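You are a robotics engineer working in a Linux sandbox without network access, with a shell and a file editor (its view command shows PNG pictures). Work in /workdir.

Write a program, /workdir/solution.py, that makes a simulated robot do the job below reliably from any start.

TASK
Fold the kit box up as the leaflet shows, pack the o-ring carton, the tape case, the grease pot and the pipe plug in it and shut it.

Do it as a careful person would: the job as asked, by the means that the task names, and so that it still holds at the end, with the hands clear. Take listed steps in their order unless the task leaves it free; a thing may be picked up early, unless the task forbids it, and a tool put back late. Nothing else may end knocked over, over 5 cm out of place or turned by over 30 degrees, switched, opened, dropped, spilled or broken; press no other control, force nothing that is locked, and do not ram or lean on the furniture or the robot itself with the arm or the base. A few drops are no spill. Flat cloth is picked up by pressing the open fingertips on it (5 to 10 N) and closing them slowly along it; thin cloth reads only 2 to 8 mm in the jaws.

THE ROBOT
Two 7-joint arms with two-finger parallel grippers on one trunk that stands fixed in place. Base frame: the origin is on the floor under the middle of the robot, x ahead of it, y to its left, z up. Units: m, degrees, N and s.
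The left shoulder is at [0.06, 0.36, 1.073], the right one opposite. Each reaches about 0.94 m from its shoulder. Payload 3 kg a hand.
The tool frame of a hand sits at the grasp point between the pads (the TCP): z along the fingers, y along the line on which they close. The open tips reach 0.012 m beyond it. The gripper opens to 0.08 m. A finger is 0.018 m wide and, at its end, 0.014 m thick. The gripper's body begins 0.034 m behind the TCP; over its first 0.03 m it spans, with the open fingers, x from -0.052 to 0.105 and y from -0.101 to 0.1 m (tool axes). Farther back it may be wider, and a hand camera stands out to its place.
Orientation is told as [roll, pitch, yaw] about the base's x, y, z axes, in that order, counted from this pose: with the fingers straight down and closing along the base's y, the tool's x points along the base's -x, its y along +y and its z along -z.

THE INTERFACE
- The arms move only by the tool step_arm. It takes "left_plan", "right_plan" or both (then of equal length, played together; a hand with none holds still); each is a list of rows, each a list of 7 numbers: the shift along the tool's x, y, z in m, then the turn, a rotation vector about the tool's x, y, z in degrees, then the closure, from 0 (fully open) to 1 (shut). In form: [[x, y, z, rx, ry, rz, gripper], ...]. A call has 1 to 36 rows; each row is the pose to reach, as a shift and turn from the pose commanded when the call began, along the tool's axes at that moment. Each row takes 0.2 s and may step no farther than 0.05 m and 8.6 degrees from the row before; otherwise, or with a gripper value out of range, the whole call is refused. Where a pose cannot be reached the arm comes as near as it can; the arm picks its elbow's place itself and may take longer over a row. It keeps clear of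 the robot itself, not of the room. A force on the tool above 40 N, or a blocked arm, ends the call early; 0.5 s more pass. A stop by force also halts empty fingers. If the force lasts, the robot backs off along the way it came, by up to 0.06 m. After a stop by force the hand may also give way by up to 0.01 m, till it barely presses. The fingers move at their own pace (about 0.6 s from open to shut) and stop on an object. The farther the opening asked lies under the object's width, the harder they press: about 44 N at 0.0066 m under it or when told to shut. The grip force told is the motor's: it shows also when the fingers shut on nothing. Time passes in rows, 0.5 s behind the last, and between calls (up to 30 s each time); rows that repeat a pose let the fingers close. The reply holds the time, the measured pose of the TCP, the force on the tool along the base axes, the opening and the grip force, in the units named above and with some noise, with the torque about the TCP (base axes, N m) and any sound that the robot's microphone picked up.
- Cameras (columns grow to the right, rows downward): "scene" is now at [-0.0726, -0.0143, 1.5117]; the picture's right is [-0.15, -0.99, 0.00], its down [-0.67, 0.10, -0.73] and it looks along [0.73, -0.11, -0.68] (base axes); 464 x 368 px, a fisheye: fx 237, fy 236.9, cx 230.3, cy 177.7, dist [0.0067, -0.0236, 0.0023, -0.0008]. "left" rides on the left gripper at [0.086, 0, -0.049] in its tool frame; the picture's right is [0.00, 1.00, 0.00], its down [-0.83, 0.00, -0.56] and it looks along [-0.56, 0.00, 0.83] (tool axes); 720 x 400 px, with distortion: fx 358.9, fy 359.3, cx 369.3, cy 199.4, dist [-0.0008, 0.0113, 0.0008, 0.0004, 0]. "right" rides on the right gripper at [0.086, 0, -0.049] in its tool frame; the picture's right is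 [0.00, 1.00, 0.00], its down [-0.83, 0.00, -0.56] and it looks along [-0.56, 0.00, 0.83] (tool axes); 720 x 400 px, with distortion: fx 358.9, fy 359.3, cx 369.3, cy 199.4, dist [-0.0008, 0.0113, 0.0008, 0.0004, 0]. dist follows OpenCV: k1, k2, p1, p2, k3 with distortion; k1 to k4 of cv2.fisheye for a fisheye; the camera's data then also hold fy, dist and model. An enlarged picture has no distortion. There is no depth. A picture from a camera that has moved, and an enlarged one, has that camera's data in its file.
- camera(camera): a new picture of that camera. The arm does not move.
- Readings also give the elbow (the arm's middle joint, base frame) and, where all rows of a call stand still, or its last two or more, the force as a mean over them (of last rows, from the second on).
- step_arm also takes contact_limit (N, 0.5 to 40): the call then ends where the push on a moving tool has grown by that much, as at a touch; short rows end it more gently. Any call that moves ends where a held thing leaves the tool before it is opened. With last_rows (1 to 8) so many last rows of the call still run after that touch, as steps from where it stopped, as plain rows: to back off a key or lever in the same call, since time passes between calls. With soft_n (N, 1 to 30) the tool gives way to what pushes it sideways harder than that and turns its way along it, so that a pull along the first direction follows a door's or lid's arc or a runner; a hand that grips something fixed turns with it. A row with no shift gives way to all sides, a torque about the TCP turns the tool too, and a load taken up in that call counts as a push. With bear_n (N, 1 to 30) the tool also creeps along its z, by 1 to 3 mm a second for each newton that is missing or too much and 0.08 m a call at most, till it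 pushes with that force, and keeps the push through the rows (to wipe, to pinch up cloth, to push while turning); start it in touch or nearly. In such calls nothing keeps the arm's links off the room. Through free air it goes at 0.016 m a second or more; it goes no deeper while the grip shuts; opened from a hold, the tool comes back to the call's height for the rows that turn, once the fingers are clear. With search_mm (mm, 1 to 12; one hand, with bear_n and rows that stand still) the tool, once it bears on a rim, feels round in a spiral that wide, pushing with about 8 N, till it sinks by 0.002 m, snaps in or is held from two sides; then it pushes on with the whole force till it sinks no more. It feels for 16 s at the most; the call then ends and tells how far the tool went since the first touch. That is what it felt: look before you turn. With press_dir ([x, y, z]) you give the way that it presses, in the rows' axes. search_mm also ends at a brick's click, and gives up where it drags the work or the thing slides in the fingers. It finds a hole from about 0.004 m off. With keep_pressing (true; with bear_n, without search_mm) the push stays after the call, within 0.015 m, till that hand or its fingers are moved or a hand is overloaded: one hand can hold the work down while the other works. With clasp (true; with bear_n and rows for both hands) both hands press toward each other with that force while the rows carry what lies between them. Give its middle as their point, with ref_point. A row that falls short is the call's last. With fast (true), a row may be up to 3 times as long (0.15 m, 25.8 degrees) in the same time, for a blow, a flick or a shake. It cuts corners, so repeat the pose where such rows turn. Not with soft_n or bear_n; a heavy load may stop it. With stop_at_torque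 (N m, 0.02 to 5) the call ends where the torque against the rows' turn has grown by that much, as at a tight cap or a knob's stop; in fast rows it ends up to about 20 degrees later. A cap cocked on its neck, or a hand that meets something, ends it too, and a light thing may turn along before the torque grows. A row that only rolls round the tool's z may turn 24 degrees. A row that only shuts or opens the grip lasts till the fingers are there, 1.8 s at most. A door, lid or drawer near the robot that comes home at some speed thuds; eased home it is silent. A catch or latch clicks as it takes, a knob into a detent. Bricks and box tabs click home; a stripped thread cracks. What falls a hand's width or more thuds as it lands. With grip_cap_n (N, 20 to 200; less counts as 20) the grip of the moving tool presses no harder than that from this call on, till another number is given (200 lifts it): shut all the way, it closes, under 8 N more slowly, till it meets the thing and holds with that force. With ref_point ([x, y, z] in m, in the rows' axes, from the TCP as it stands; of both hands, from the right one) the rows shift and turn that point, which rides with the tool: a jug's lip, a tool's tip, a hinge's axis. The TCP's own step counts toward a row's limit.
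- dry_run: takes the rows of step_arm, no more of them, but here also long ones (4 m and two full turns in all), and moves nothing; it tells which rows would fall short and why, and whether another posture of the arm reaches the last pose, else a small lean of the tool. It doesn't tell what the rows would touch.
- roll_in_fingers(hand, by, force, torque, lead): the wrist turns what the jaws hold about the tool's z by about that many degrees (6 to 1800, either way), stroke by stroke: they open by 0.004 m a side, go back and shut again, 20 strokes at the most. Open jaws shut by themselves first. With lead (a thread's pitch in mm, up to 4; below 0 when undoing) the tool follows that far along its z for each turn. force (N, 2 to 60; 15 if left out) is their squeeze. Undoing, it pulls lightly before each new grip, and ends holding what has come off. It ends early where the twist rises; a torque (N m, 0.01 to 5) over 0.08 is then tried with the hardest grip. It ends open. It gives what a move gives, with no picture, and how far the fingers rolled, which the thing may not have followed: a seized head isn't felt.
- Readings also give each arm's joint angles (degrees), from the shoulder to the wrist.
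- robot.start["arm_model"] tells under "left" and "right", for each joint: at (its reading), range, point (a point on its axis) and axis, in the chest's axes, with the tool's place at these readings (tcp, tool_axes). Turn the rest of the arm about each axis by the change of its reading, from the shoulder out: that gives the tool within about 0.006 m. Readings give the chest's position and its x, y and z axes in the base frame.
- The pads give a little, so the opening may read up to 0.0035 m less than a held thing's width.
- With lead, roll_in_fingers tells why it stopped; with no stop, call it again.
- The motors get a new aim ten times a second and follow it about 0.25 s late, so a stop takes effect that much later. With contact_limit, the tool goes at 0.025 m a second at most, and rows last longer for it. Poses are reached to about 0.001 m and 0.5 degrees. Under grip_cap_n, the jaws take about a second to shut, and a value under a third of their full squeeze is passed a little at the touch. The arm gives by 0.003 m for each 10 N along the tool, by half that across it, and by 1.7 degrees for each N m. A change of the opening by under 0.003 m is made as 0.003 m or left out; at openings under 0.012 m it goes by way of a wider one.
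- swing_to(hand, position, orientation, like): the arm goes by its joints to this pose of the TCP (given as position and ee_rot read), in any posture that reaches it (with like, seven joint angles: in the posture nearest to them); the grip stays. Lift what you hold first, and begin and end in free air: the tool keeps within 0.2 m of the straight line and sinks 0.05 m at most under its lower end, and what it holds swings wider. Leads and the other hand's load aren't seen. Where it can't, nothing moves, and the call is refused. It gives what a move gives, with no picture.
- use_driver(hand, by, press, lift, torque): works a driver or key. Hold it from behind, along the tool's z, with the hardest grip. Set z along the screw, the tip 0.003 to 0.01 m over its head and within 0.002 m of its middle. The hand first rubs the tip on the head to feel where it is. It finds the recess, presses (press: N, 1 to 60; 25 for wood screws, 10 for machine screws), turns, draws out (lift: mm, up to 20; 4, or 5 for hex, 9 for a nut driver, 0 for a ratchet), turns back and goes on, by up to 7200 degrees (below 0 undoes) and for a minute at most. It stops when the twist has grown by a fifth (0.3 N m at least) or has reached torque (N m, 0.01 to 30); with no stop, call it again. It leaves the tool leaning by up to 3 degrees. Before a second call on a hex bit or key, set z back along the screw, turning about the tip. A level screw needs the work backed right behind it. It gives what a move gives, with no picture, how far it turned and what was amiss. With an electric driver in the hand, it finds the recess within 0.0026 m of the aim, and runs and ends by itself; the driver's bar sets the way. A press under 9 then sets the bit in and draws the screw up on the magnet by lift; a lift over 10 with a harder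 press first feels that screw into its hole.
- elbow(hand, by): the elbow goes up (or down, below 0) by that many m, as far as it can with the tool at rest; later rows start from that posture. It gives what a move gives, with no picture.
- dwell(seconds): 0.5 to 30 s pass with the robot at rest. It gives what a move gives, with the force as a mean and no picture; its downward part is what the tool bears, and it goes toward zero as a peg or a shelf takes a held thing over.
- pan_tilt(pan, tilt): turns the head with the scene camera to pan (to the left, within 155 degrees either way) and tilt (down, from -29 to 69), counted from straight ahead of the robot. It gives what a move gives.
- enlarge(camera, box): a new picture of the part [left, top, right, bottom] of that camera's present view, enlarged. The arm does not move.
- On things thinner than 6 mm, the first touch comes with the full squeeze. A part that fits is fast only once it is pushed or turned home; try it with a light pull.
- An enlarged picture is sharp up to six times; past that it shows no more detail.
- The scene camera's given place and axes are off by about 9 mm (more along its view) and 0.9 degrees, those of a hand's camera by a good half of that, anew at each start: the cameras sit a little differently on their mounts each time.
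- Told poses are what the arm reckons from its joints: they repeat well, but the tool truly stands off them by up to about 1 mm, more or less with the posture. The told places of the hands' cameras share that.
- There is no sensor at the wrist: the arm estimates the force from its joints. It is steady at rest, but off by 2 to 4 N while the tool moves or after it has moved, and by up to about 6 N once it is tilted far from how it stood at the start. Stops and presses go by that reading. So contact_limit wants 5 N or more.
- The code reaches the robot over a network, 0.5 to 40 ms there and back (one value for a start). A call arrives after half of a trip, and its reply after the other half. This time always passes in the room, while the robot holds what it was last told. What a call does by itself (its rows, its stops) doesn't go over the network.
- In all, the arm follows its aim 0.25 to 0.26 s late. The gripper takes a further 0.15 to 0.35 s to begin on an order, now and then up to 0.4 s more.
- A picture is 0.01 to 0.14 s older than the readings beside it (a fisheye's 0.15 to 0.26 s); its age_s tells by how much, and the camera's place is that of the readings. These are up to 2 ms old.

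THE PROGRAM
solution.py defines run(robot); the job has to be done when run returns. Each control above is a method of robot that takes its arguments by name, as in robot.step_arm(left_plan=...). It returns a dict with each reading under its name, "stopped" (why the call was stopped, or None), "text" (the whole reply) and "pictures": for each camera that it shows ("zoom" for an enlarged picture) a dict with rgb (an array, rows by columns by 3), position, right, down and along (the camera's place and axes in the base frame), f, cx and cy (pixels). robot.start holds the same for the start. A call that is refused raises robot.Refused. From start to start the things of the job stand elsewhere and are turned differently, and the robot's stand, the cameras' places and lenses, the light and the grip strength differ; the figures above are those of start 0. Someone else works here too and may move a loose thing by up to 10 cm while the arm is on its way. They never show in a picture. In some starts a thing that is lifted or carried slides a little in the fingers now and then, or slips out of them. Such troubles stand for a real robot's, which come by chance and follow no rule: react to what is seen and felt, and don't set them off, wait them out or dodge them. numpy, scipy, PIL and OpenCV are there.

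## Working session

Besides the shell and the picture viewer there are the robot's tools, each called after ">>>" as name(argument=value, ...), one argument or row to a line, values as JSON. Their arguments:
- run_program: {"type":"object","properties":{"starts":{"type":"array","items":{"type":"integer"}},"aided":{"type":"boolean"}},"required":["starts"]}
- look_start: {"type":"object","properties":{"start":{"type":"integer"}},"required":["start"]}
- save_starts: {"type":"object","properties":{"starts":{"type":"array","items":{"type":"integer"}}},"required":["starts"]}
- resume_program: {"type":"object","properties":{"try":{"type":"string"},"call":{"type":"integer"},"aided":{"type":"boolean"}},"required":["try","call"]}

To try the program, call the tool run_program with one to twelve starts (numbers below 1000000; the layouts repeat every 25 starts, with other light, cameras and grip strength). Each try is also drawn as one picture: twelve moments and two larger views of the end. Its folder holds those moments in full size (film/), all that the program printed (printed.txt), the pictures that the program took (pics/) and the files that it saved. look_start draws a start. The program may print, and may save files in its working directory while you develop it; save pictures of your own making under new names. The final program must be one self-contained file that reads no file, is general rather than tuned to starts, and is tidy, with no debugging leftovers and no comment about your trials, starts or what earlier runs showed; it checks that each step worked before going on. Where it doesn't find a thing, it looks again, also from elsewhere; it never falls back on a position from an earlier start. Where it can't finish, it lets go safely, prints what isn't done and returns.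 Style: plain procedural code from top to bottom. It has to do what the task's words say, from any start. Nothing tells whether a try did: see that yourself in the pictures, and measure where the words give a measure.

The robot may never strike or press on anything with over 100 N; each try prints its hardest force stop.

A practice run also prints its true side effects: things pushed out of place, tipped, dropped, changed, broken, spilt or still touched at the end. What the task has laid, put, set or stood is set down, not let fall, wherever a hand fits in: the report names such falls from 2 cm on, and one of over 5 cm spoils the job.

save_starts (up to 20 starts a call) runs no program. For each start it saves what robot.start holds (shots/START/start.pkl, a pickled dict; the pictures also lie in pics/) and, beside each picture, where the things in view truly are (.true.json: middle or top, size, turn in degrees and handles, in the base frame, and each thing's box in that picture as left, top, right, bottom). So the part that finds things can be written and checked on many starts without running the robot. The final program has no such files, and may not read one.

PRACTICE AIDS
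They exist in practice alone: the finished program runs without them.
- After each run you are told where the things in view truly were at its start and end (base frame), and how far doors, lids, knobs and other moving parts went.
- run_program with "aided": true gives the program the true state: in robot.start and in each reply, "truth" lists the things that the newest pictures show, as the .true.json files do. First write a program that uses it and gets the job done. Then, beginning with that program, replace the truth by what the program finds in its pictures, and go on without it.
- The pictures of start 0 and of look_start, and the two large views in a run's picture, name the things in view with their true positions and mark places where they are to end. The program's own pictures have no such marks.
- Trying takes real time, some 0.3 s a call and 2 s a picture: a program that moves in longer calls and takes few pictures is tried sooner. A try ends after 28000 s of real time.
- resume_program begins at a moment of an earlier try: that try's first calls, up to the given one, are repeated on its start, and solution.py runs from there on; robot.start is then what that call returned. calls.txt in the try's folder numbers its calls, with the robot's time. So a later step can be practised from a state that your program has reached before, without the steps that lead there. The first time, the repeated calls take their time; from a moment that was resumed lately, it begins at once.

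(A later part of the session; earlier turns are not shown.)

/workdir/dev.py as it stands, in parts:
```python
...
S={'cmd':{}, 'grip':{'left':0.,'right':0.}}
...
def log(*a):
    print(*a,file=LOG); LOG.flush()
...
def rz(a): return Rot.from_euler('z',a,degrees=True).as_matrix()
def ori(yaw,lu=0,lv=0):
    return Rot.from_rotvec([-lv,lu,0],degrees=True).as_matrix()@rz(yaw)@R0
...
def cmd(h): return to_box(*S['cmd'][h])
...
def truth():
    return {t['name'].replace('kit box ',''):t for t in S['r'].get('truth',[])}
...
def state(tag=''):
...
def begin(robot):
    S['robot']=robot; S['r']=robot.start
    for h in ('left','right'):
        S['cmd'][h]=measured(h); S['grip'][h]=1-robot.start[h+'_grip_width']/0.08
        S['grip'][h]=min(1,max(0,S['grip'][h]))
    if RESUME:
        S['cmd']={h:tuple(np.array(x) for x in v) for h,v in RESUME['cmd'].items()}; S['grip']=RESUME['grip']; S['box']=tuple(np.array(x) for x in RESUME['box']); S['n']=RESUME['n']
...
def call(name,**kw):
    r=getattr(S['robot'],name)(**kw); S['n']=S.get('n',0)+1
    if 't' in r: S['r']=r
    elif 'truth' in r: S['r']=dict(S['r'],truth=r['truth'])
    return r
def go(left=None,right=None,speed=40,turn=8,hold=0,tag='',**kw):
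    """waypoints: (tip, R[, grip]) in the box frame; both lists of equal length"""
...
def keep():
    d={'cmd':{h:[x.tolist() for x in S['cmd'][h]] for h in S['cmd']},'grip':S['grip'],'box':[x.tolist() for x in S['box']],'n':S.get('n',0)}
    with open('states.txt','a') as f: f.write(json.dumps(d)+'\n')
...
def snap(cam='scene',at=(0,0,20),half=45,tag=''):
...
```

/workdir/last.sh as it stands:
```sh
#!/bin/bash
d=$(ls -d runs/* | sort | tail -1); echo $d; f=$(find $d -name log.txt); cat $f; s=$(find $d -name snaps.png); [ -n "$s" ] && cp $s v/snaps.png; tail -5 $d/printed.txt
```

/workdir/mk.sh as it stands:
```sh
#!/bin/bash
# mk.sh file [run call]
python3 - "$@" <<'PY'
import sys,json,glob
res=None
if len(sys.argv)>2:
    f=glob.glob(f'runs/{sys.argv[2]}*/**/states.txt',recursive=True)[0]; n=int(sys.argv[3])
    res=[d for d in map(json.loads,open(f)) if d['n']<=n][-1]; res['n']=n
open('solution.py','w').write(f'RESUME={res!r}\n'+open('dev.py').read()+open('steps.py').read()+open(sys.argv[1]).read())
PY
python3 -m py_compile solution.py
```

View /workdir/v/a.png

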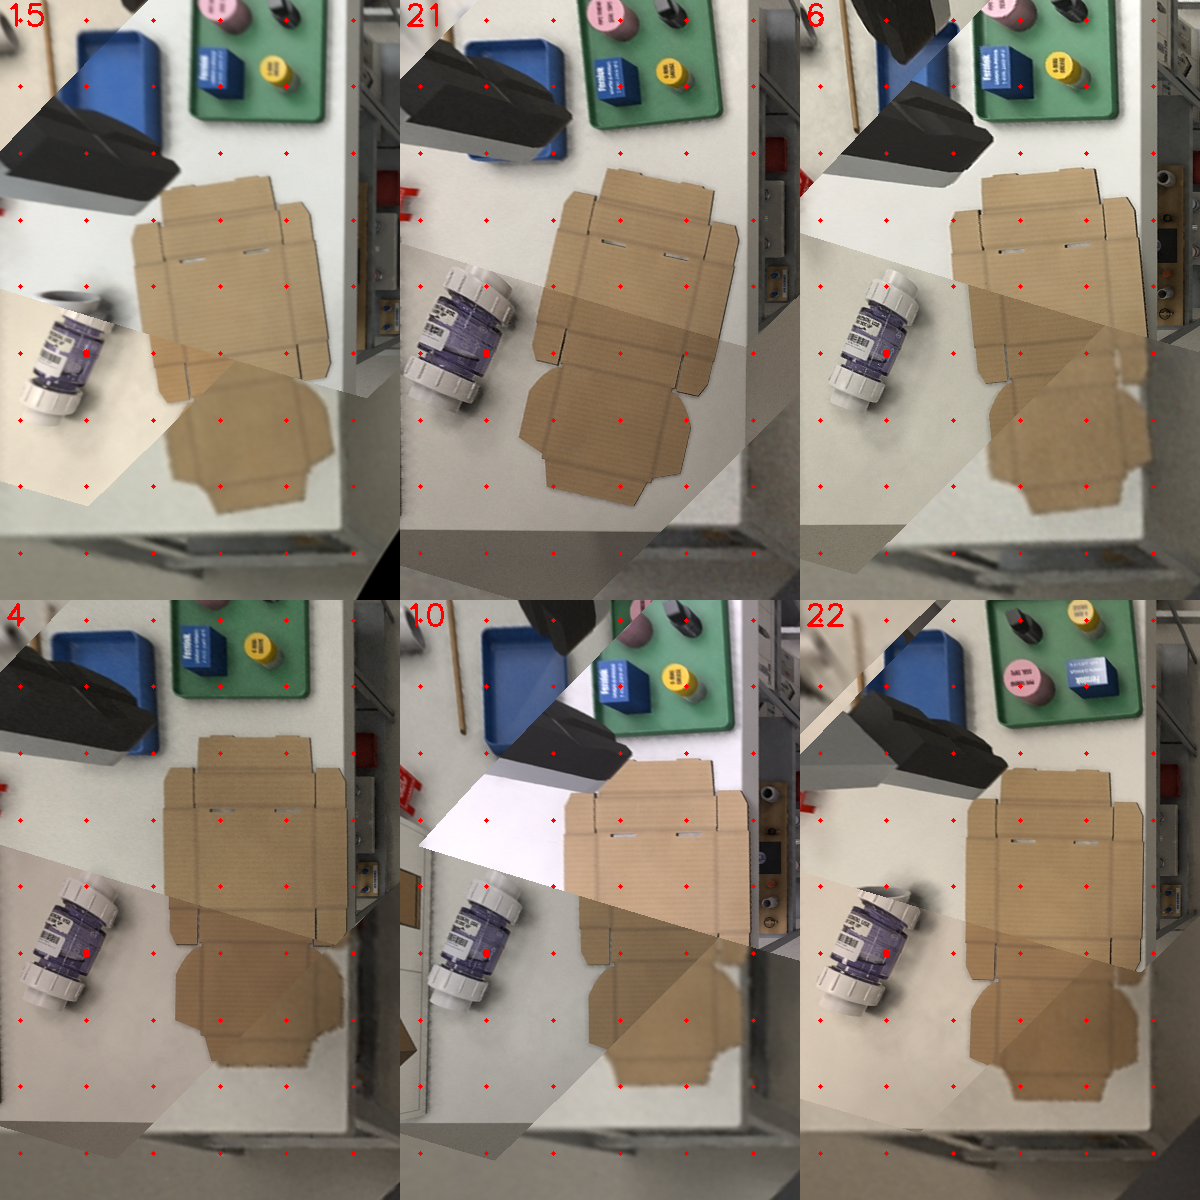

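```bash
cd /workdir
cat > steps.py <<'EOF'
def sd(a): return np.sin(np.radians(a))
def cd(a): return np.cos(np.radians(a))
def locate():
    T=truth()
    if 'kit box' not in T: call('camera',camera='scene'); T=truth()
    k=T['kit box']; M=[(0,0)]; P=[k['centre'][:2]]
    ref={'back wall':(-76.5,0),'front wall':(76.5,0),'left side':(0,-86.5),'right side':(0,86.5)}
    if abs(T.get('back wall',{'now':9})['now'])<2: ref['lid']=(-124.5,0)
    if 'lid' in ref and abs(T.get('lid',{'now':9})['now'])<2: ref.update({'lid flap':(-267.4,0),'left lid wing':(-196.1,-82),'right lid wing':(-196.1,82)})
    for n,m in ref.items():
        if n in T: M.append(m); P.append(T[n]['pivot'][:2])
    M=np.array(M)@[1,1j]; P=np.array(P)@[1000,1000j]
    q=np.sum((P-P.mean())*np.conj(M-M.mean())); q/=abs(q); o=P.mean()-q*M.mean()
    S['box']=(np.array([o.real,o.imag,760.]),rz(np.degrees(np.angle(q))))
    log('box',S['box'][0],round(np.degrees(np.angle(q)),1)); keep()
def P3(uv,w): return np.array([uv[0],uv[1],w],float)
def rise(h,w):
    p,R=cmd(h); return (P3(p,w),R)
def travel(w=110,**goal):
    """up, across, and stay at height w over the goal (uv,R,grip)"""
    W={}
    for h,(uv,R,g) in goal.items():
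        p,Rc=cmd(h); W[h]=[(P3(p,max(w,p[2])),Rc),(P3(uv,w),R,g)]
    go(**W,tag='travel')
def press(h,uv,R,newton=20):
    w=3+9*abs(R[2,0])+54*abs(R[2,1])
    go(**{h:(P3(uv,w+12),R)},speed=30)
    go(**{h:(P3(uv,w-newton/2.4),R)},speed=5,hold=1,tag='press')
def drag(goal,yaw):
    for i in range(3):
        locate(); o,B=S['box']
        d=B.T@(P3(goal,760)-o); Q=B.T@rz(yaw); a=np.degrees(np.arctan2(Q[1,0],Q[0,0]))
        log('off',d,a)
        if np.hypot(*d[:2])<6 and abs(a)<2: return
        A={'left':np.array([-200.,0,0]),'right':np.array([20.,0,0])}; R={'left':ori(0),'right':ori(180)}
        if i==0: travel(left=(A['left'],R['left'],.5),right=(A['right'],R['right'],.5))
        go(**{h:(P3(A[h],14),R[h]) for h in A})
        go(**{h:(P3(A[h],-0.5),R[h]) for h in A},speed=5,hold=1)
        W={h:[(P3(rz(a*k)@A[h]+d*k,-.5),rz(a*k)@R[h]) for k in (.25,.5,.75,1)] for h in A}
        go(**W,speed=6,hold=1,tag='drag')
        go(**{h:rise(h,20) for h in A},speed=8)
def pad_lift(h,c,n,L,yaw,top,lean_end=3,I=4.5):
    c=np.array(c,float); n=np.array(n,float)
    def at(r,a,lean,dw=0):
        R=ori(yaw,*(lean*n))
        return (P3(c+n*(r*cd(a)-40*cd(lean)),.7+r*sd(a)+40*sd(lean)+dw),R,0)
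    go(**{h:at(L+7,0,3,12)},speed=30)
    go(**{h:[at(L+7,0,3,-1.5),at(L-I,0,3,-1.2)]},speed=3,hold=2,tag='pad')
    A=np.linspace(0,top,int(top/7)+1)[1:]
    go(**{h:[at(L-I,a,3+(lean_end-3)*a/top) for a in A]},speed=5,hold=1,tag='lifted')
    go(**{h:at(L+15,top-8,lean_end)},speed=8,hold=1,tag='off')
def push_over(h,c,n,L,yaw,start,end,lean_end=8,r=33,g=0):
    c=np.array(c,float); n=np.array(n,float)
    def at(a,lean,out=0):
        R=ori(yaw,*(lean*n))
        if a<90: x,w=L*cd(a)+1.5*sd(a),1.5+(r+(L-r)*(90-a)/90*.3)*sd(a)-6*cd(a)
        else: x,w=r*cd(a)+1.5*sd(a),1.5+r*sd(a)-1.5*cd(a)
        return (P3(c+n*(x+9*cd(lean)+out),w-9*sd(lean)),R,g)
    go(**{h:at(start,0,10)},speed=30)
    A=np.linspace(start,end,9)
    go(**{h:[at(a,lean_end*min(1,(a-start)/(90-start))) for a in A]},speed=5,hold=2,tag='pushed')
    go(**{h:at(end,lean_end,30)},speed=6,hold=1,tag='off')
def sides():
    Ry=ori(90,0,-20); Ly=ori(-90,0,20)
    travel(left=((0,100),ori(0,0,3),0),right=((0,-55),Ry,0))
    press('right',(0,-55),Ry)
    pad_lift('left',(0,86.5),(0,1),47.8,0,60,12)
    snap()
    travel(left=((0,90),Ly,0),right=((0,-110),ori(180,0,-3),0))
    locate()
    press('left',(0,55),Ly)
    pad_lift('right',(0,-86.5),(0,-1),47.8,180,60,12)
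    snap()
    travel(right=((0,-145),ori(90),0))
    push_over('right',(0,-86.5),(0,-1),47.8,90,40,108)
    snap()
    Ry=ori(90,0,-10)
    travel(left=((0,145),ori(-90),0),right=((0,-40),Ry,0))
    locate()
    press('right',(0,-40),Ry,15)
    push_over('left',(0,86.5),(0,1),47.8,-90,40,108)
    snap()
def ear(h,su,sv,yaw,end):
    R=ori(yaw); H=np.array([73.2*su,86.5*sv])
    def at(a,out=0):
        d=np.array([su*cd(a),-sv*sd(a)]); m=np.array([su*sd(a),sv*cd(a)])
        return (P3(H+d*38+m*(1.5+9*abs(m[0])+14*abs(m[1])+out),22),R,1)
    travel(**{h:(at(0,12)[0],R,1)},w=75)
    go(**{h:at(0,12)},speed=20)
    go(**{h:[at(a) for a in np.linspace(0,end,9)]},speed=6,hold=2,tag='ear')
    go(**{h:at(end,25)},speed=8,hold=1,tag='off')
def ears():
    travel(left=((-175,0),ori(0),0),right=((110,-110),ori(180),1))
    locate()
    press('left',(-175,0),ori(0),12)
    ear('right',1,-1,180,106); ear('right',1,1,180,106)
    snap()
    travel(left=((-120,110),ori(0),1),right=((112,0),ori(180),0))
    locate()
    press('right',(112,0),ori(180),12)
    ear('left',-1,1,0,110); ear('left',-1,-1,0,110)
    snap()
EOF
cat > e1.py <<'EOF'
def run(robot):
    begin(robot); locate()
    a=np.array([.7071,-.7071]); n=np.array([.7071,.7071])
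    drag(np.array([724,158])+a*(330-262)+n*(100-387),-45)
    snap()
    sides()
    ears()
EOF
./mk.sh e1.py
```

```text
(no output)
```

>>> run_program(
  starts=[15],
  aided=true,
)

```text
start 15: the program ran to its end; ended at 117 s after 62 calls; force stops 0; side effects: kit box front is still touched; picture: runs/012_start15/film.png
truly, at the start (base frame, m): kit box middle [0.621, -0.054, 0.761], turned 53.0 degrees; o-ring carton middle [0.851, -0.284, 0.775], turned -46.0 degrees; kit box inside top [0.62, -0.053, 0.763], turned 53.0 degrees; tape case middle [0.915, -0.352, 0.774], turned -46.0 degrees; grease pot middle [0.791, -0.343, 0.775], turned -46.0 degrees; pipe plug middle [0.856, -0.41, 0.775], turned -31.0 degrees; kit box back wall middle [0.54, 0.006, 0.761], turned to 0.0 degrees (shut 90.0, open 0.0); kit box right side middle [0.687, 0.035, 0.761], turned to -0.0 degrees (shut 90.0, open 0.0); kit box right back ear middle [0.606, 0.095, 0.761], turned to -0.0 degrees (shut 90.0, open 0.0); outlet tailpiece middle [0.753, 0.084, 0.791], turned -159.0 degrees; outlet union nut middle [0.746, 0.101, 0.791], turned 21.0 degrees; clear check valve middle [0.724, 0.158, 0.791], turned 21.0 degrees; kit box front wall middle [0.702, -0.114, 0.761], turned to 0.0 degrees (shut 90.0, open 0.0); kit box lid middle [0.463, 0.063, 0.761], turned to -0.0 degrees (shut 90.0, open 0.0); kit box right lid wing middle [0.521, 0.145, 0.761], turned to 0.0 degrees (shut 90.0, open 0.0); kit box right front ear middle [0.769, -0.026, 0.761], turned to 0.0 degrees (shut 90.0, open 0.0)
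truly, at the end (base frame, m): kit box middle [0.578, -0.09, 0.762], turned 46.0 degrees; o-ring carton middle [0.851, -0.284, 0.775], turned -46.0 degrees; kit box inside top [0.577, -0.088, 0.763], turned 46.0 degrees; tape case middle [0.915, -0.352, 0.774], turned -46.0 degrees; grease pot middle [0.791, -0.343, 0.775], turned -46.0 degrees; pipe plug middle [0.856, -0.41, 0.775], turned -31.0 degrees; kit box front wall middle [0.651, -0.159, 0.761], turned to -0.0 degrees (shut 90.0, open 0.0); kit box wall top middle [0.67, -0.178, 0.761], turned to 0.2 degrees (shut 90.0, open 0.0); kit box inner wall middle [0.69, -0.197, 0.762], turned to -0.0 degrees (shut 90.0, open 0.0); kit box back wall middle [0.505, -0.02, 0.762], turned to -0.0 degrees (shut 90.0, open 0.0); kit box left back ear middle [0.43, -0.098, 0.77], turned to 0.0 degrees (shut 90.0, open 0.0); kit box left front ear middle [0.576, -0.239, 0.77], turned to 0.0 degrees (shut 90.0, open 0.0); kit box lid middle [0.436, 0.046, 0.761], turned to 0.0 degrees (shut 90.0, open 0.0); kit box right front ear middle [0.728, -0.081, 0.764], turned to 0.0 degrees (shut 90.0, open 0.0); kit box left lid wing middle [0.365, -0.024, 0.762], turned to 0.0 degrees (shut 90.0, open 0.0); kit box left side middle [0.503, -0.168, 0.771], turned to 22.0 degrees (shut 90.0, open 0.0)
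truly, parts that move: kit box back wall turns from 90 (shut) to 0 (open) degrees: 0 at the start, 0 to 0 on the way, -0 at the end; kit box right side turns from 90 (shut) to 0 (open) degrees: -0 at the start, -0 to 6.1 on the way, 6.1 at the end; kit box right back ear turns from 90 (shut) to 0 (open) degrees: -0 at the start, -0 to -0 on the way, 0 at the end; kit box front wall turns from 90 (shut) to 0 (open) degrees: 0 at the start, 0 to 0.9 on the way, -0 at the end; kit box lid turns from 90 (shut) to 0 (open) degrees: -0 at the start, -0 to -0 on the way, 0 at the end; kit box right lid wing turns from 90 (shut) to 0 (open) degrees: 0 at the start, 0 to 0.4 on the way, 0.4 at the end; kit box right front ear turns from 90 (shut) to 0 (open) degrees: 0 at the start, 0 to 0 on the way, 0 at the end; kit box lid flap turns from 90 (shut) to 0 (open) degrees: 0 at the start, 0 to 0 on the way, 0 at the end
```

```bash
cd /workdir; ./last.sh
```

```text
runs/012_start15
box [621.3 -53.6 760. ] -36.4
box [621.3 -53.6 760. ] -36.4
off [-18.6 -62.7   0. ] -8.592279272417747
#1 travel t=5 L[-199.6   -0.4  110. ] F[0.  0.8 0.2] g40 R[ 20.   -0.4 110.1] F[-1.   0.8  0.5] g40 |  box[-0.1 -0.5  1. ] y53 t0
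#2  t=6 L[-199.8   -0.3   14.1] F[-0.3  0.8  1.1] g40 R[20.3 -0.3 13.8] F[-0.1  1.3 -1.7] g40 |  box[-0.1 -0.5  1. ] y53 t0
#3  t=7 L[-199.7    0.3    3. ] F[-3.3  2.1  8.2] g40 R[20.3  0.1  3.5] F[-2.9 -4.7  7.6] g40 |  box[-0.1 -0.5  1. ] y54 t0
#4 drag t=10 L[-214.7  -32.1    3. ] F[0.2 3.9 9.8] g40 R[  1.6 -63.5   3.3] F[1.9 2.4 5.4] g40 |  box[-15.3 -49.    1. ] y48 t0
#5  t=12 L[-216.9  -32.9   19.9] F[ 0.5  2.2 -1.8] g40 R[  0.9 -66.3  19.7] F[ 0.1  0.1 -1.7] g40 |  box[-16.1 -49.6   2. ] y47 t0
box [579.3 -84.  760. ] -42.5
off [ -1.4 -13.6   0. ] -2.5031772761876896
#6  t=12 L[-200.1   -0.2   14. ] F[ 1.4  1.6 -1. ] g40 R[19.9 -0.6 14.1] F[-1.9 -0.1 -0.4] g40 |  box[-0.2 -0.3  2. ] y47 t0
#7  t=14 L[-200.2    0.6    3. ] F[-2.3  1.9  8.6] g40 R[20.3  0.2  3.5] F[-1.4 -3.5  9.4] g40 |  box[0.5 0.4 1. ] y48 t0
#8 drag t=15 L[-200.2   -3.8    3. ] F[-1.4  3.6  9.5] g40 R[ 19.4 -12.7   3.5] F[3.2 2.1 4.2] g40 |  box[ 0.1 -8.1  1. ] y46 t0
#9  t=16 L[-201.2   -4.8   20. ] F[ 0.4  1.3 -1.4] g40 R[ 18.9 -14.9  20.2] F[-1.8  0.6 -0.1] g40 |  box[ 0.1 -9.5  2. ] y46 t0
box [572.9 -90.4 760. ] -43.9
off [-0.9 -4.4  0. ] -1.073372837325287
#11 travel t=20 L[ -0.4  99.3 109.5] F[-1.4  1.7  0.2] g80 R[ -0.2 -55.2 110.6] F[-1.8  0.4 -0.3] g80 |  box[ 0.5 -0.3  2. ] y46 t0
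#12  t=21 R[  0.1 -55.   18.3] F[-2.   0.7  0.5] g80 |  box[ 0.5 -0.3  2. ] y46 t0
#13 press t=23 R[  0.2 -54.7   6.2] F[-2.1 -4.8 18.5] g80 |  box[ 0.5 -0.3  1. ] y46 t0
#14  t=24 L[  0.1 101.1  16. ] F[ 0.5  2.  -0.4] g80 |  box[-0.2  0.4  1. ] y46 t0
#15 pad t=27 L[-0.2 94.   2.7] F[ 0.  11.8  0.9] g80 |  box[-0.2  0.4  1. ] y46 t0
#16 lifted t=31 L[-0.6 69.1 47. ] F[-0.7  2.1  0.1] g80 | RS=6 box[ 0.5 -0.3  1. ] y46 t0
#17 off t=32 L[-0.1 85.4 59. ] F[-1.1  1.4  1.3] g80 | RS=6 box[ 0.5 -0.3  1. ] y46 t0
#19 travel t=36 L[  0.2  89.6 110. ] F[-0.6  2.3 -0.1] g80 R[   0.2 -110.1  110.3] F[-0.1 -0.4 -1.4] g80 | RS=6 box[ 0.5 -0.3  2. ] y46 t0
box [572.8 -90.8 760. ] -43.8
#20  t=37 L[-0.1 54.8 17.5] F[-1.1  1.4  0.3] g80 | RS=6 box[ 0.3 -0.   2. ] y46 t0
#21 press t=39 L[ 0.8 54.9  5.8] F[-5.8  1.7 17.9] g80 | RS=6 box[ 0.3 -0.   1. ] y46 t0
#22  t=40 R[  -0.5 -101.7   14.9] F[-0.1  0.4 -0.6] g80 | RS=6 box[1.  0.7 1. ] y46 t0
#23 pad t=43 R[  0.4 -92.5   1.4] F[ 0.9 -5.6  0. ] g80 | RS=6 box[1.7 1.4 1. ] y46 t0
#24 lifted t=47 R[  0.1 -71.   46.4] F[-1.2 -7.3 -2. ] g80 | FW=1 LS=54 RS=6 box[1.8 5.6 1. ] y46 t0
#25 off t=48 R[  0.3 -86.2  59. ] F[-1.1  0.3 -2.5] g80 | FW=1 LS=23 RS=6 box[1.8 4.2 1. ] y46 t0
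#27 travel t=52 R[   0.3 -145.   110.3] F[-2.8  0.6 -1.3] g80 | FW=1 LS=23 RS=6 box[1.8 4.2 1. ] y46 t0
#28  t=53 R[   0.2 -142.9   19.8] F[-0.3  0.4 -1.3] g80 | FW=1 LS=23 RS=6 box[1.8 4.2 1. ] y46 t0
#29 pushed t=57 R[ -0.6 -87.1  32.2] F[-0.6 -0.6 -0.9] g80 | FW=1 LS=22 RS=6 box[1.8 4.2 1. ] y46 t0
#30 off t=59 R[  -0.2 -116.7   32.7] F[ 1.9  0.5 -2.5] g80 | FW=1 LS=22 RS=6 box[2.5 3.5 1. ] y46 t0
#32 travel t=61 L[ -0.1 145.4 110.6] F[ 0.7  0.8 -0.8] g80 R[ -0.7 -39.8 110.2] F[-0.6  0.2 -1.7] g80 | FW=1 LS=22 RS=6 box[1.8 2.8 2. ] y46 t0
box [576.2 -89.8 760. ] -43.8
#33  t=62 R[  0.2 -40.   16.8] F[-0.6 -1.  -0.8] g80 | FW=1 LS=22 RS=6 box[-0.  -0.3  2. ] y46 t0
#34 press t=64 R[  0.6 -40.2   4.6] F[-3.3 -4.3 13. ] g80 | FW=1 LS=22 RS=6 box[0.  1.1 1. ] y46 t0
#35  t=65 L[  0.5 143.   20.7] F[0.9 1.  0.2] g80 | FW=1 LS=22 RS=6 box[0.  1.1 1. ] y46 t0
#36 pushed t=69 L[-0.7 86.2 32.6] F[0.9 1.4 0.4] g80 | FW=1 LS=22 RS=6 box[0.  1.1 1. ] y46 t0
#37 off t=71 L[ -0.1 116.4  32.6] F[-0.   1.5 -0.1] g80 | FW=1 LS=22 RS=6 box[0.  1.1 1. ] y46 t0
#39 travel t=74 L[-175.1    0.1  110. ] F[ 0.   1.4 -0.9] g80 R[ 110.3 -110.   110.2] F[-0.4  0.3 -1.8] g0 | FW=1 LS=22 box[0.7 0.4 2. ] y46 t0
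box [576.8 -89.6 760. ] -43.9
#40  t=76 L[-175.4    0.1   15.4] F[ 0.2  1.8 -1. ] g80 | FW=1 LS=22 box[ 0.4 -0.1  2. ] y46 t0
#41 press t=77 L[-174.4   -0.4    3. ] F[-2.8  0.2 12.4] g80 | FW=1 LS=22 box[ 0.4 -0.1  2. ] y46 t0
#42 travel t=78 R[ 110.8 -114.5   75.4] F[ 0.   0.1 -2.7] g0 | FW=1 LS=22 box[ 0.4 -0.1  2. ] y46 t0
#43  t=80 R[ 111.3 -113.7   22. ] F[ 1.2 -1.1 -1.2] g0 | FW=1 LS=22 box[ 0.4 -0.1  2. ] y46 t0
#44 ear t=84 R[ 76.  -45.8  22.2] F[ 0.3 -0.3 -1.5] g0 | FW=1 LS=22 box[ 0.4 -0.1  2. ] y46 t0
#45 off t=86 R[100.4 -39.2  22.4] F[-1.4 -0.5 -1.6] g0 | FW=1 LS=22 box[ 0.4 -0.1  2. ] y46 t0
#46 travel t=87 R[111.1 113.1  75.7] F[-0.4 -1.1 -0.8] g0 | FW=1 RS=6 box[ 0.4 -0.1  2. ] y46 t0
#47  t=88 R[111.2 114.3  22.2] F[ 0.4 -1.6 -1.9] g0 | FW=1 RS=6 box[ 0.4 -0.1  2. ] y46 t0
#48 ear t=93 R[76.4 46.  22.3] F[-0.6 -0.7 -2.9] g0 | FW=1 RS=6 box[ 0.4 -0.1  2. ] y46 t0
#49 off t=94 R[100.   39.1  22. ] F[-0.9  0.2 -1.4] g0 | FW=1 RS=6 box[ 0.4 -0.1  2. ] y46 t0
#51 travel t=97 L[-120.4  110.   109.7] F[0.7 0.9 1.3] g0 R[112.4  -0.1 110. ] F[-0.6  1.1  0.3] g80 | FW=1 RS=6 box[ 0.4 -0.1  2. ] y46 t0
box [577.  -89.8 760. ] -44.0
#52  t=98 R[111.8  -0.2  15. ] F[-0.2 -0.8 -0.6] g80 | FW=1 LS=22 RS=6 box[ 0.2 -0.1  2. ] y46 t0
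#53 press t=100 R[112.6  -0.2   3.4] F[-1.6 -4.1 10.3] g80 | LS=22 RS=6 box[ 0.2 -0.1  2. ] y46 t0
#54 travel t=101 L[-111.   113.3   75.5] F[ 0.2  1.3 -0.1] g0 | LS=22 RS=6 box[0.9 0.6 2. ] y46 t0
#55  t=102 L[-111.  114.   22.] F[-0.7  2.5  1.9] g0 | RS=6 box[0.9 0.6 2. ] y46 t0
#56 ear t=107 L[-74.6  45.7  22.5] F[0.3 2.8 0.2] g0 | RS=6 box[0.9 0.6 2. ] y46 t0
#57 off t=108 L[-97.5  36.8  22.4] F[-0.2  1.8  0.5] g0 | RS=6 box[0.9 0.6 2. ] y46 t0
#58 travel t=110 L[-112.1 -114.2   75.4] F[ 0.6  1.7 -0.4] g0 | LS=22 RS=6 box[0.9 0.6 2. ] y46 t0
#59  t=111 L[-111.6 -114.4   22.1] F[-0.5  2.1  0.2] g0 | LS=22 box[0.9 0.6 2. ] y46 t0
#60 ear t=115 L[-81.  -47.7  22. ] F[-0.2  2.6  0.2] g0 | LS=22 box[0.9 0.6 2. ] y46 t0 !left hand out of reach, approached as far as the arm can: row 18 (row 18: the arm would meet the other arm; short by 0.004 m and 0.0 degrees)
#61 off t=117 L[-98.  -37.5  22.5] F[-0.   1.5 -0.2] g0 | LS=22 box[0.9 0.6 2. ] y46 t0
```

View /workdir/v/snaps.png

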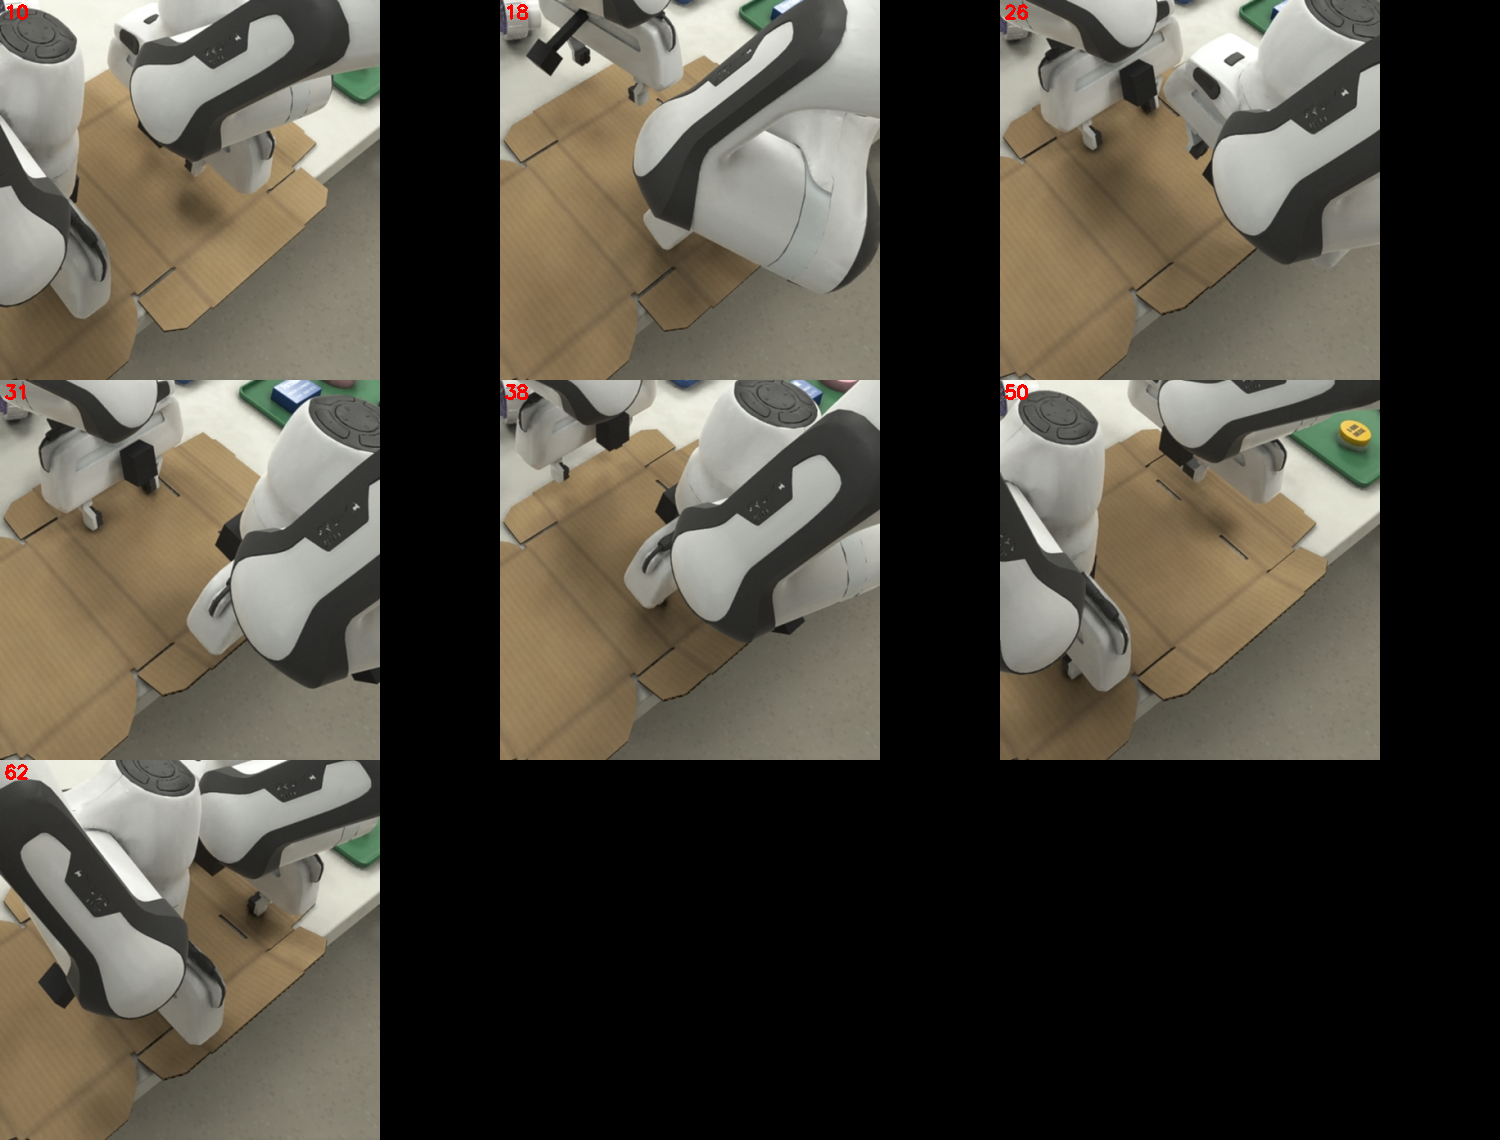

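```bash
cd /workdir
cat > e1.py <<'EOF'
def run(robot):
    begin(robot); locate()
    travel(right=((0,-145),ori(90),0))
    c=np.array([0,-86.5]); n=np.array([0,-1.])
    def at(a,lean,out=0,r=36):
        R=ori(90,*(lean*n))
        x,w=r*cd(a)+1.5*sd(a),1.5+r*sd(a)-1.5*cd(a)
        return (P3(c+n*(x+9*cd(lean)+out),w-9*sd(lean)),R,0)
    go(right=(P3((0,-150),3),ori(90,0,-35),0),speed=30)
    go(right=[at(15,35,4)],speed=5,hold=1)
    last=15
    for a,wait in ((55,0),(55,10),(75,0),(90,0),(90,20),(110,0),(130,0),(130,10),(150,0)):
        lean=lambda a:max(35-max(0,a-55)*.5,0)
        A=np.linspace(last,a,8)
        go(right=[at(x,lean(x)) for x in A],speed=6,hold=2,tag=f'to {a}')
        if wait: call('dwell',seconds=wait); state('dwell')
        if a>=130: snap()
        last=max(15,a*.55-25)
        go(right=[at(x,lean(x)) for x in np.linspace(a,last,8)],speed=8,hold=2,tag='back')
    call('dwell',seconds=20); state('dwell')
    snap()
EOF
./mk.sh e1.py 012 26
```

```text
(no output)
```

>>> resume_program(
  try="012_start15",
  call=26,
  aided=true,
)

```text
start 15: the program ran to its end; ended at 177 s after 30 calls; force stops 0; side effects: kit box is still touched; picture: runs/013_start15/film.png
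truly, at the start (base frame, m): kit box middle [0.621, -0.054, 0.761], turned 53.0 degrees; o-ring carton middle [0.851, -0.284, 0.775], turned -46.0 degrees; kit box inside top [0.62, -0.053, 0.763], turned 53.0 degrees; tape case middle [0.915, -0.352, 0.774], turned -46.0 degrees; grease pot middle [0.791, -0.343, 0.775], turned -46.0 degrees; pipe plug middle [0.856, -0.41, 0.775], turned -31.0 degrees; kit box back wall middle [0.54, 0.006, 0.761], turned to 0.0 degrees (shut 90.0, open 0.0); kit box right side middle [0.687, 0.035, 0.761], turned to -0.0 degrees (shut 90.0, open 0.0); kit box right back ear middle [0.606, 0.095, 0.761], turned to -0.0 degrees (shut 90.0, open 0.0); outlet tailpiece middle [0.753, 0.084, 0.791], turned -159.0 degrees; outlet union nut middle [0.746, 0.101, 0.791], turned 21.0 degrees; clear check valve middle [0.724, 0.158, 0.791], turned 21.0 degrees; kit box front wall middle [0.702, -0.114, 0.761], turned to 0.0 degrees (shut 90.0, open 0.0); kit box lid middle [0.463, 0.063, 0.761], turned to -0.0 degrees (shut 90.0, open 0.0); kit box right lid wing middle [0.521, 0.145, 0.761], turned to 0.0 degrees (shut 90.0, open 0.0); kit box right front ear middle [0.769, -0.026, 0.761], turned to 0.0 degrees (shut 90.0, open 0.0)
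truly, at the end (base frame, m): kit box middle [0.576, -0.091, 0.761], turned 46.0 degrees; o-ring carton middle [0.851, -0.284, 0.775], turned -46.0 degrees; kit box inside top [0.575, -0.09, 0.763], turned 46.0 degrees; tape case middle [0.915, -0.352, 0.774], turned -46.0 degrees; grease pot middle [0.791, -0.343, 0.775], turned -46.0 degrees; pipe plug middle [0.856, -0.41, 0.775], turned -31.0 degrees; kit box left side middle [0.514, -0.156, 0.785], turned to 80.8 degrees (shut 90.0, open 0.0); kit box right side middle [0.653, -0.011, 0.765], turned to 7.7 degrees (shut 90.0, open 0.0); kit box left back ear middle [0.439, -0.089, 0.785], turned to -7.7 degrees (shut 90.0, open 0.0); kit box left front ear middle [0.585, -0.229, 0.785], turned to -7.7 degrees (shut 90.0, open 0.0); kit box right back ear middle [0.58, 0.058, 0.765], turned to 0.1 degrees (shut 90.0, open 0.0); kit box right front ear middle [0.727, -0.082, 0.765], turned to 0.0 degrees (shut 90.0, open 0.0); kit box front wall middle [0.649, -0.16, 0.762], turned to 0.4 degrees (shut 90.0, open 0.0); kit box back wall middle [0.504, -0.021, 0.762], turned to 0.0 degrees (shut 90.0, open 0.0); kit box wall top middle [0.669, -0.179, 0.762], turned to -0.0 degrees (shut 90.0, open 0.0); kit box inner wall middle [0.688, -0.198, 0.762], turned to -0.0 degrees (shut 90.0, open 0.0)
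truly, parts that move: kit box back wall turns from 90 (shut) to 0 (open) degrees: 0 at the start, 0 to 2.3 on the way, 0 at the end; kit box right side turns from 90 (shut) to 0 (open) degrees: -0 at the start, -0 to 7.7 on the way, 7.7 at the end; kit box right back ear turns from 90 (shut) to 0 (open) degrees: -0 at the start, -0 to 0.1 on the way, 0.1 at the end; kit box front wall turns from 90 (shut) to 0 (open) degrees: 0 at the start, 0 to 1.3 on the way, 0.4 at the end; kit box lid turns from 90 (shut) to 0 (open) degrees: -0 at the start, -0 to -0 on the way, 0 at the end; kit box right lid wing turns from 90 (shut) to 0 (open) degrees: 0 at the start, 0 to 0 on the way, 0 at the end; kit box right front ear turns from 90 (shut) to 0 (open) degrees: 0 at the start, 0 to 0 on the way, 0 at the end; kit box lid flap turns from 90 (shut) to 0 (open) degrees: 0 at the start, 0 to 0 on the way, 0 at the end
```

```bash
cd /workdir; ./last.sh
```

```text
runs/013_start15
box [577. -89. 760.] -44.0
#27 travel t=52 R[  -0.1 -144.7  110.5] F[-2.5  1.1 -0.3] g80 | FW=1 LS=23 RS=6 box[0. 0. 1.] y46 t0
#28  t=56 R[  -0.6 -150.3    2.8] F[-1.6  0.5 -2.5] g80 | FW=1 LS=23 RS=6 box[ 0.7 -0.7  1. ] y46 t0
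#29  t=58 R[   0.3 -133.1    4.2] F[-0.2  0.8 -2.5] g80 | FW=1 LS=23 RS=6 box[ 0.7 -0.7  1. ] y46 t0
#30 to 55 t=60 R[  -0.1 -116.8   24.9] F[-0.7 -3.  -3.3] g80 | FW=1 LS=52 RS=6 box[ 0.7 -0.7  3. ] y46 t1
#31 back t=63 R[  -0.1 -129.2    4.6] F[-1.4 -1.  -1.9] g80 | FW=1 LS=27 RS=6 box[ 0.7 -0.7  1. ] y46 t0
#32 to 55 t=65 R[  -0.1 -116.8   25. ] F[-3.  -2.5 -3.3] g80 | FW=1 LS=52 RS=6 box[ 0.7 -0.7  3. ] y46 t1
#33 dwell t=76 R[   0.1 -116.9   25. ] F[-2.7 -2.4 -3.5] g80 | FW=1 LS=52 RS=6 box[ 0.7 -0.7  3. ] y46 t1
#34 back t=78 R[  -0.2 -129.1    4.6] F[-1.7  2.2 -0.5] g80 | FW=1 LS=28 RS=6 box[ 0.7 -0.7  1. ] y46 t0
#35 to 75 t=81 R[   0.2 -106.4   32. ] F[-1.6 -4.1 -2.6] g80 | BW=1 FW=1 LS=63 RS=6 box[ 0.7 -0.7  7. ] y46 t4
#36 back t=84 R[  -0.1 -129.3    4.7] F[-3.   2.2 -0.2] g80 | FW=1 LS=32 RS=6 box[ 0.7 -0.7  1. ] y46 t0
#37 to 90 t=88 R[  0.1 -98.7  34.3] F[-0.9 -8.5 -4.4] g80 | BW=2 FW=1 LS=68 RS=8 box[ 0.7 -0.7 13. ] y46 t8
#38 back t=90 R[  -0.  -127.1   10.2] F[-2.1  0.5 -2.2] g80 | FW=1 LS=35 RS=8 box[ 0.7 -0.7  1. ] y46 t0
#39 to 90 t=93 R[ -0.  -99.3  33.8] F[-0.9 -7.8 -5. ] g80 | BW=2 FW=1 LS=69 RS=8 box[ 0.7 -0.7 12. ] y46 t7
#40 dwell t=114 R[  0.1 -99.1  34.2] F[-0.7 -7.5 -5.2] g80 | BW=2 FW=1 LS=68 RS=8 box[ 1.4 -0.  12. ] y46 t7
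#41 back t=116 R[  -0.2 -127.5   10. ] F[-0.3  0.4 -1.1] g80 | FW=1 LS=39 RS=8 box[ 0.7 -0.7  1. ] y46 t0
#42 to 110 t=120 R[  0.1 -84.3  35.5] F[-1.1 -2.5  0.7] g80 | FW=1 LS=111 RS=8 box[ 0.7 -0.7  1. ] y46 t0
#43 back t=123 R[  -0.  -123.8   16.4] F[-2.  0. -2.] g80 | FW=1 LS=56 RS=8 box[ 0.7 -0.7  1. ] y46 t0
#44 to 130 t=127 R[ -0.3 -74.2  30.5] F[ 0.8 -2.8  0.6] g80 | LS=130 RS=8 box[ 0.7 -0.7  1. ] y46 t0
#47 back t=130 R[   0.1 -120.    21.7] F[-1.5  0.8 -4.2] g80 | LS=67 RS=8 box[ 0.7 -0.7  1. ] y46 t0
#48 to 130 t=134 R[  0.6 -74.3  31.4] F[-0.6 -2.1  0. ] g80 | LS=129 RS=8 box[ 0.7 -0.7  1. ] y46 t0
#49 dwell t=145 R[  0.4 -74.3  31.3] F[-0.7 -2.1 -0.1] g80 | LS=129 RS=8 box[ 0.7 -0.7  1. ] y46 t0
#51 back t=148 R[  -0.5 -119.9   21.9] F[-2.  -0.4 -2.7] g80 | LS=76 RS=8 box[ 0.7 -0.7  1. ] y46 t0
#52 to 150 t=152 R[ -0.5 -67.3  24. ] F[-1.5 -9.9  8.1] g80 | LBE=-21 LFE=-21 LS=144 RS=8 box[ 0.7 -0.7  1. ] y46 t0
#54 back t=156 R[   0.5 -114.5   26.5] F[-2.   0.6 -2. ] g80 | LBE=-8 LFE=-8 LS=81 RS=8 box[ 0.7 -0.7  1. ] y46 t0
#55 dwell t=177 R[   0.5 -114.5   26.4] F[-2.   0.6 -2. ] g80 | LBE=-8 LFE=-8 LS=81 RS=8 box[ 0.7 -2.1  1. ] y46 t0
```

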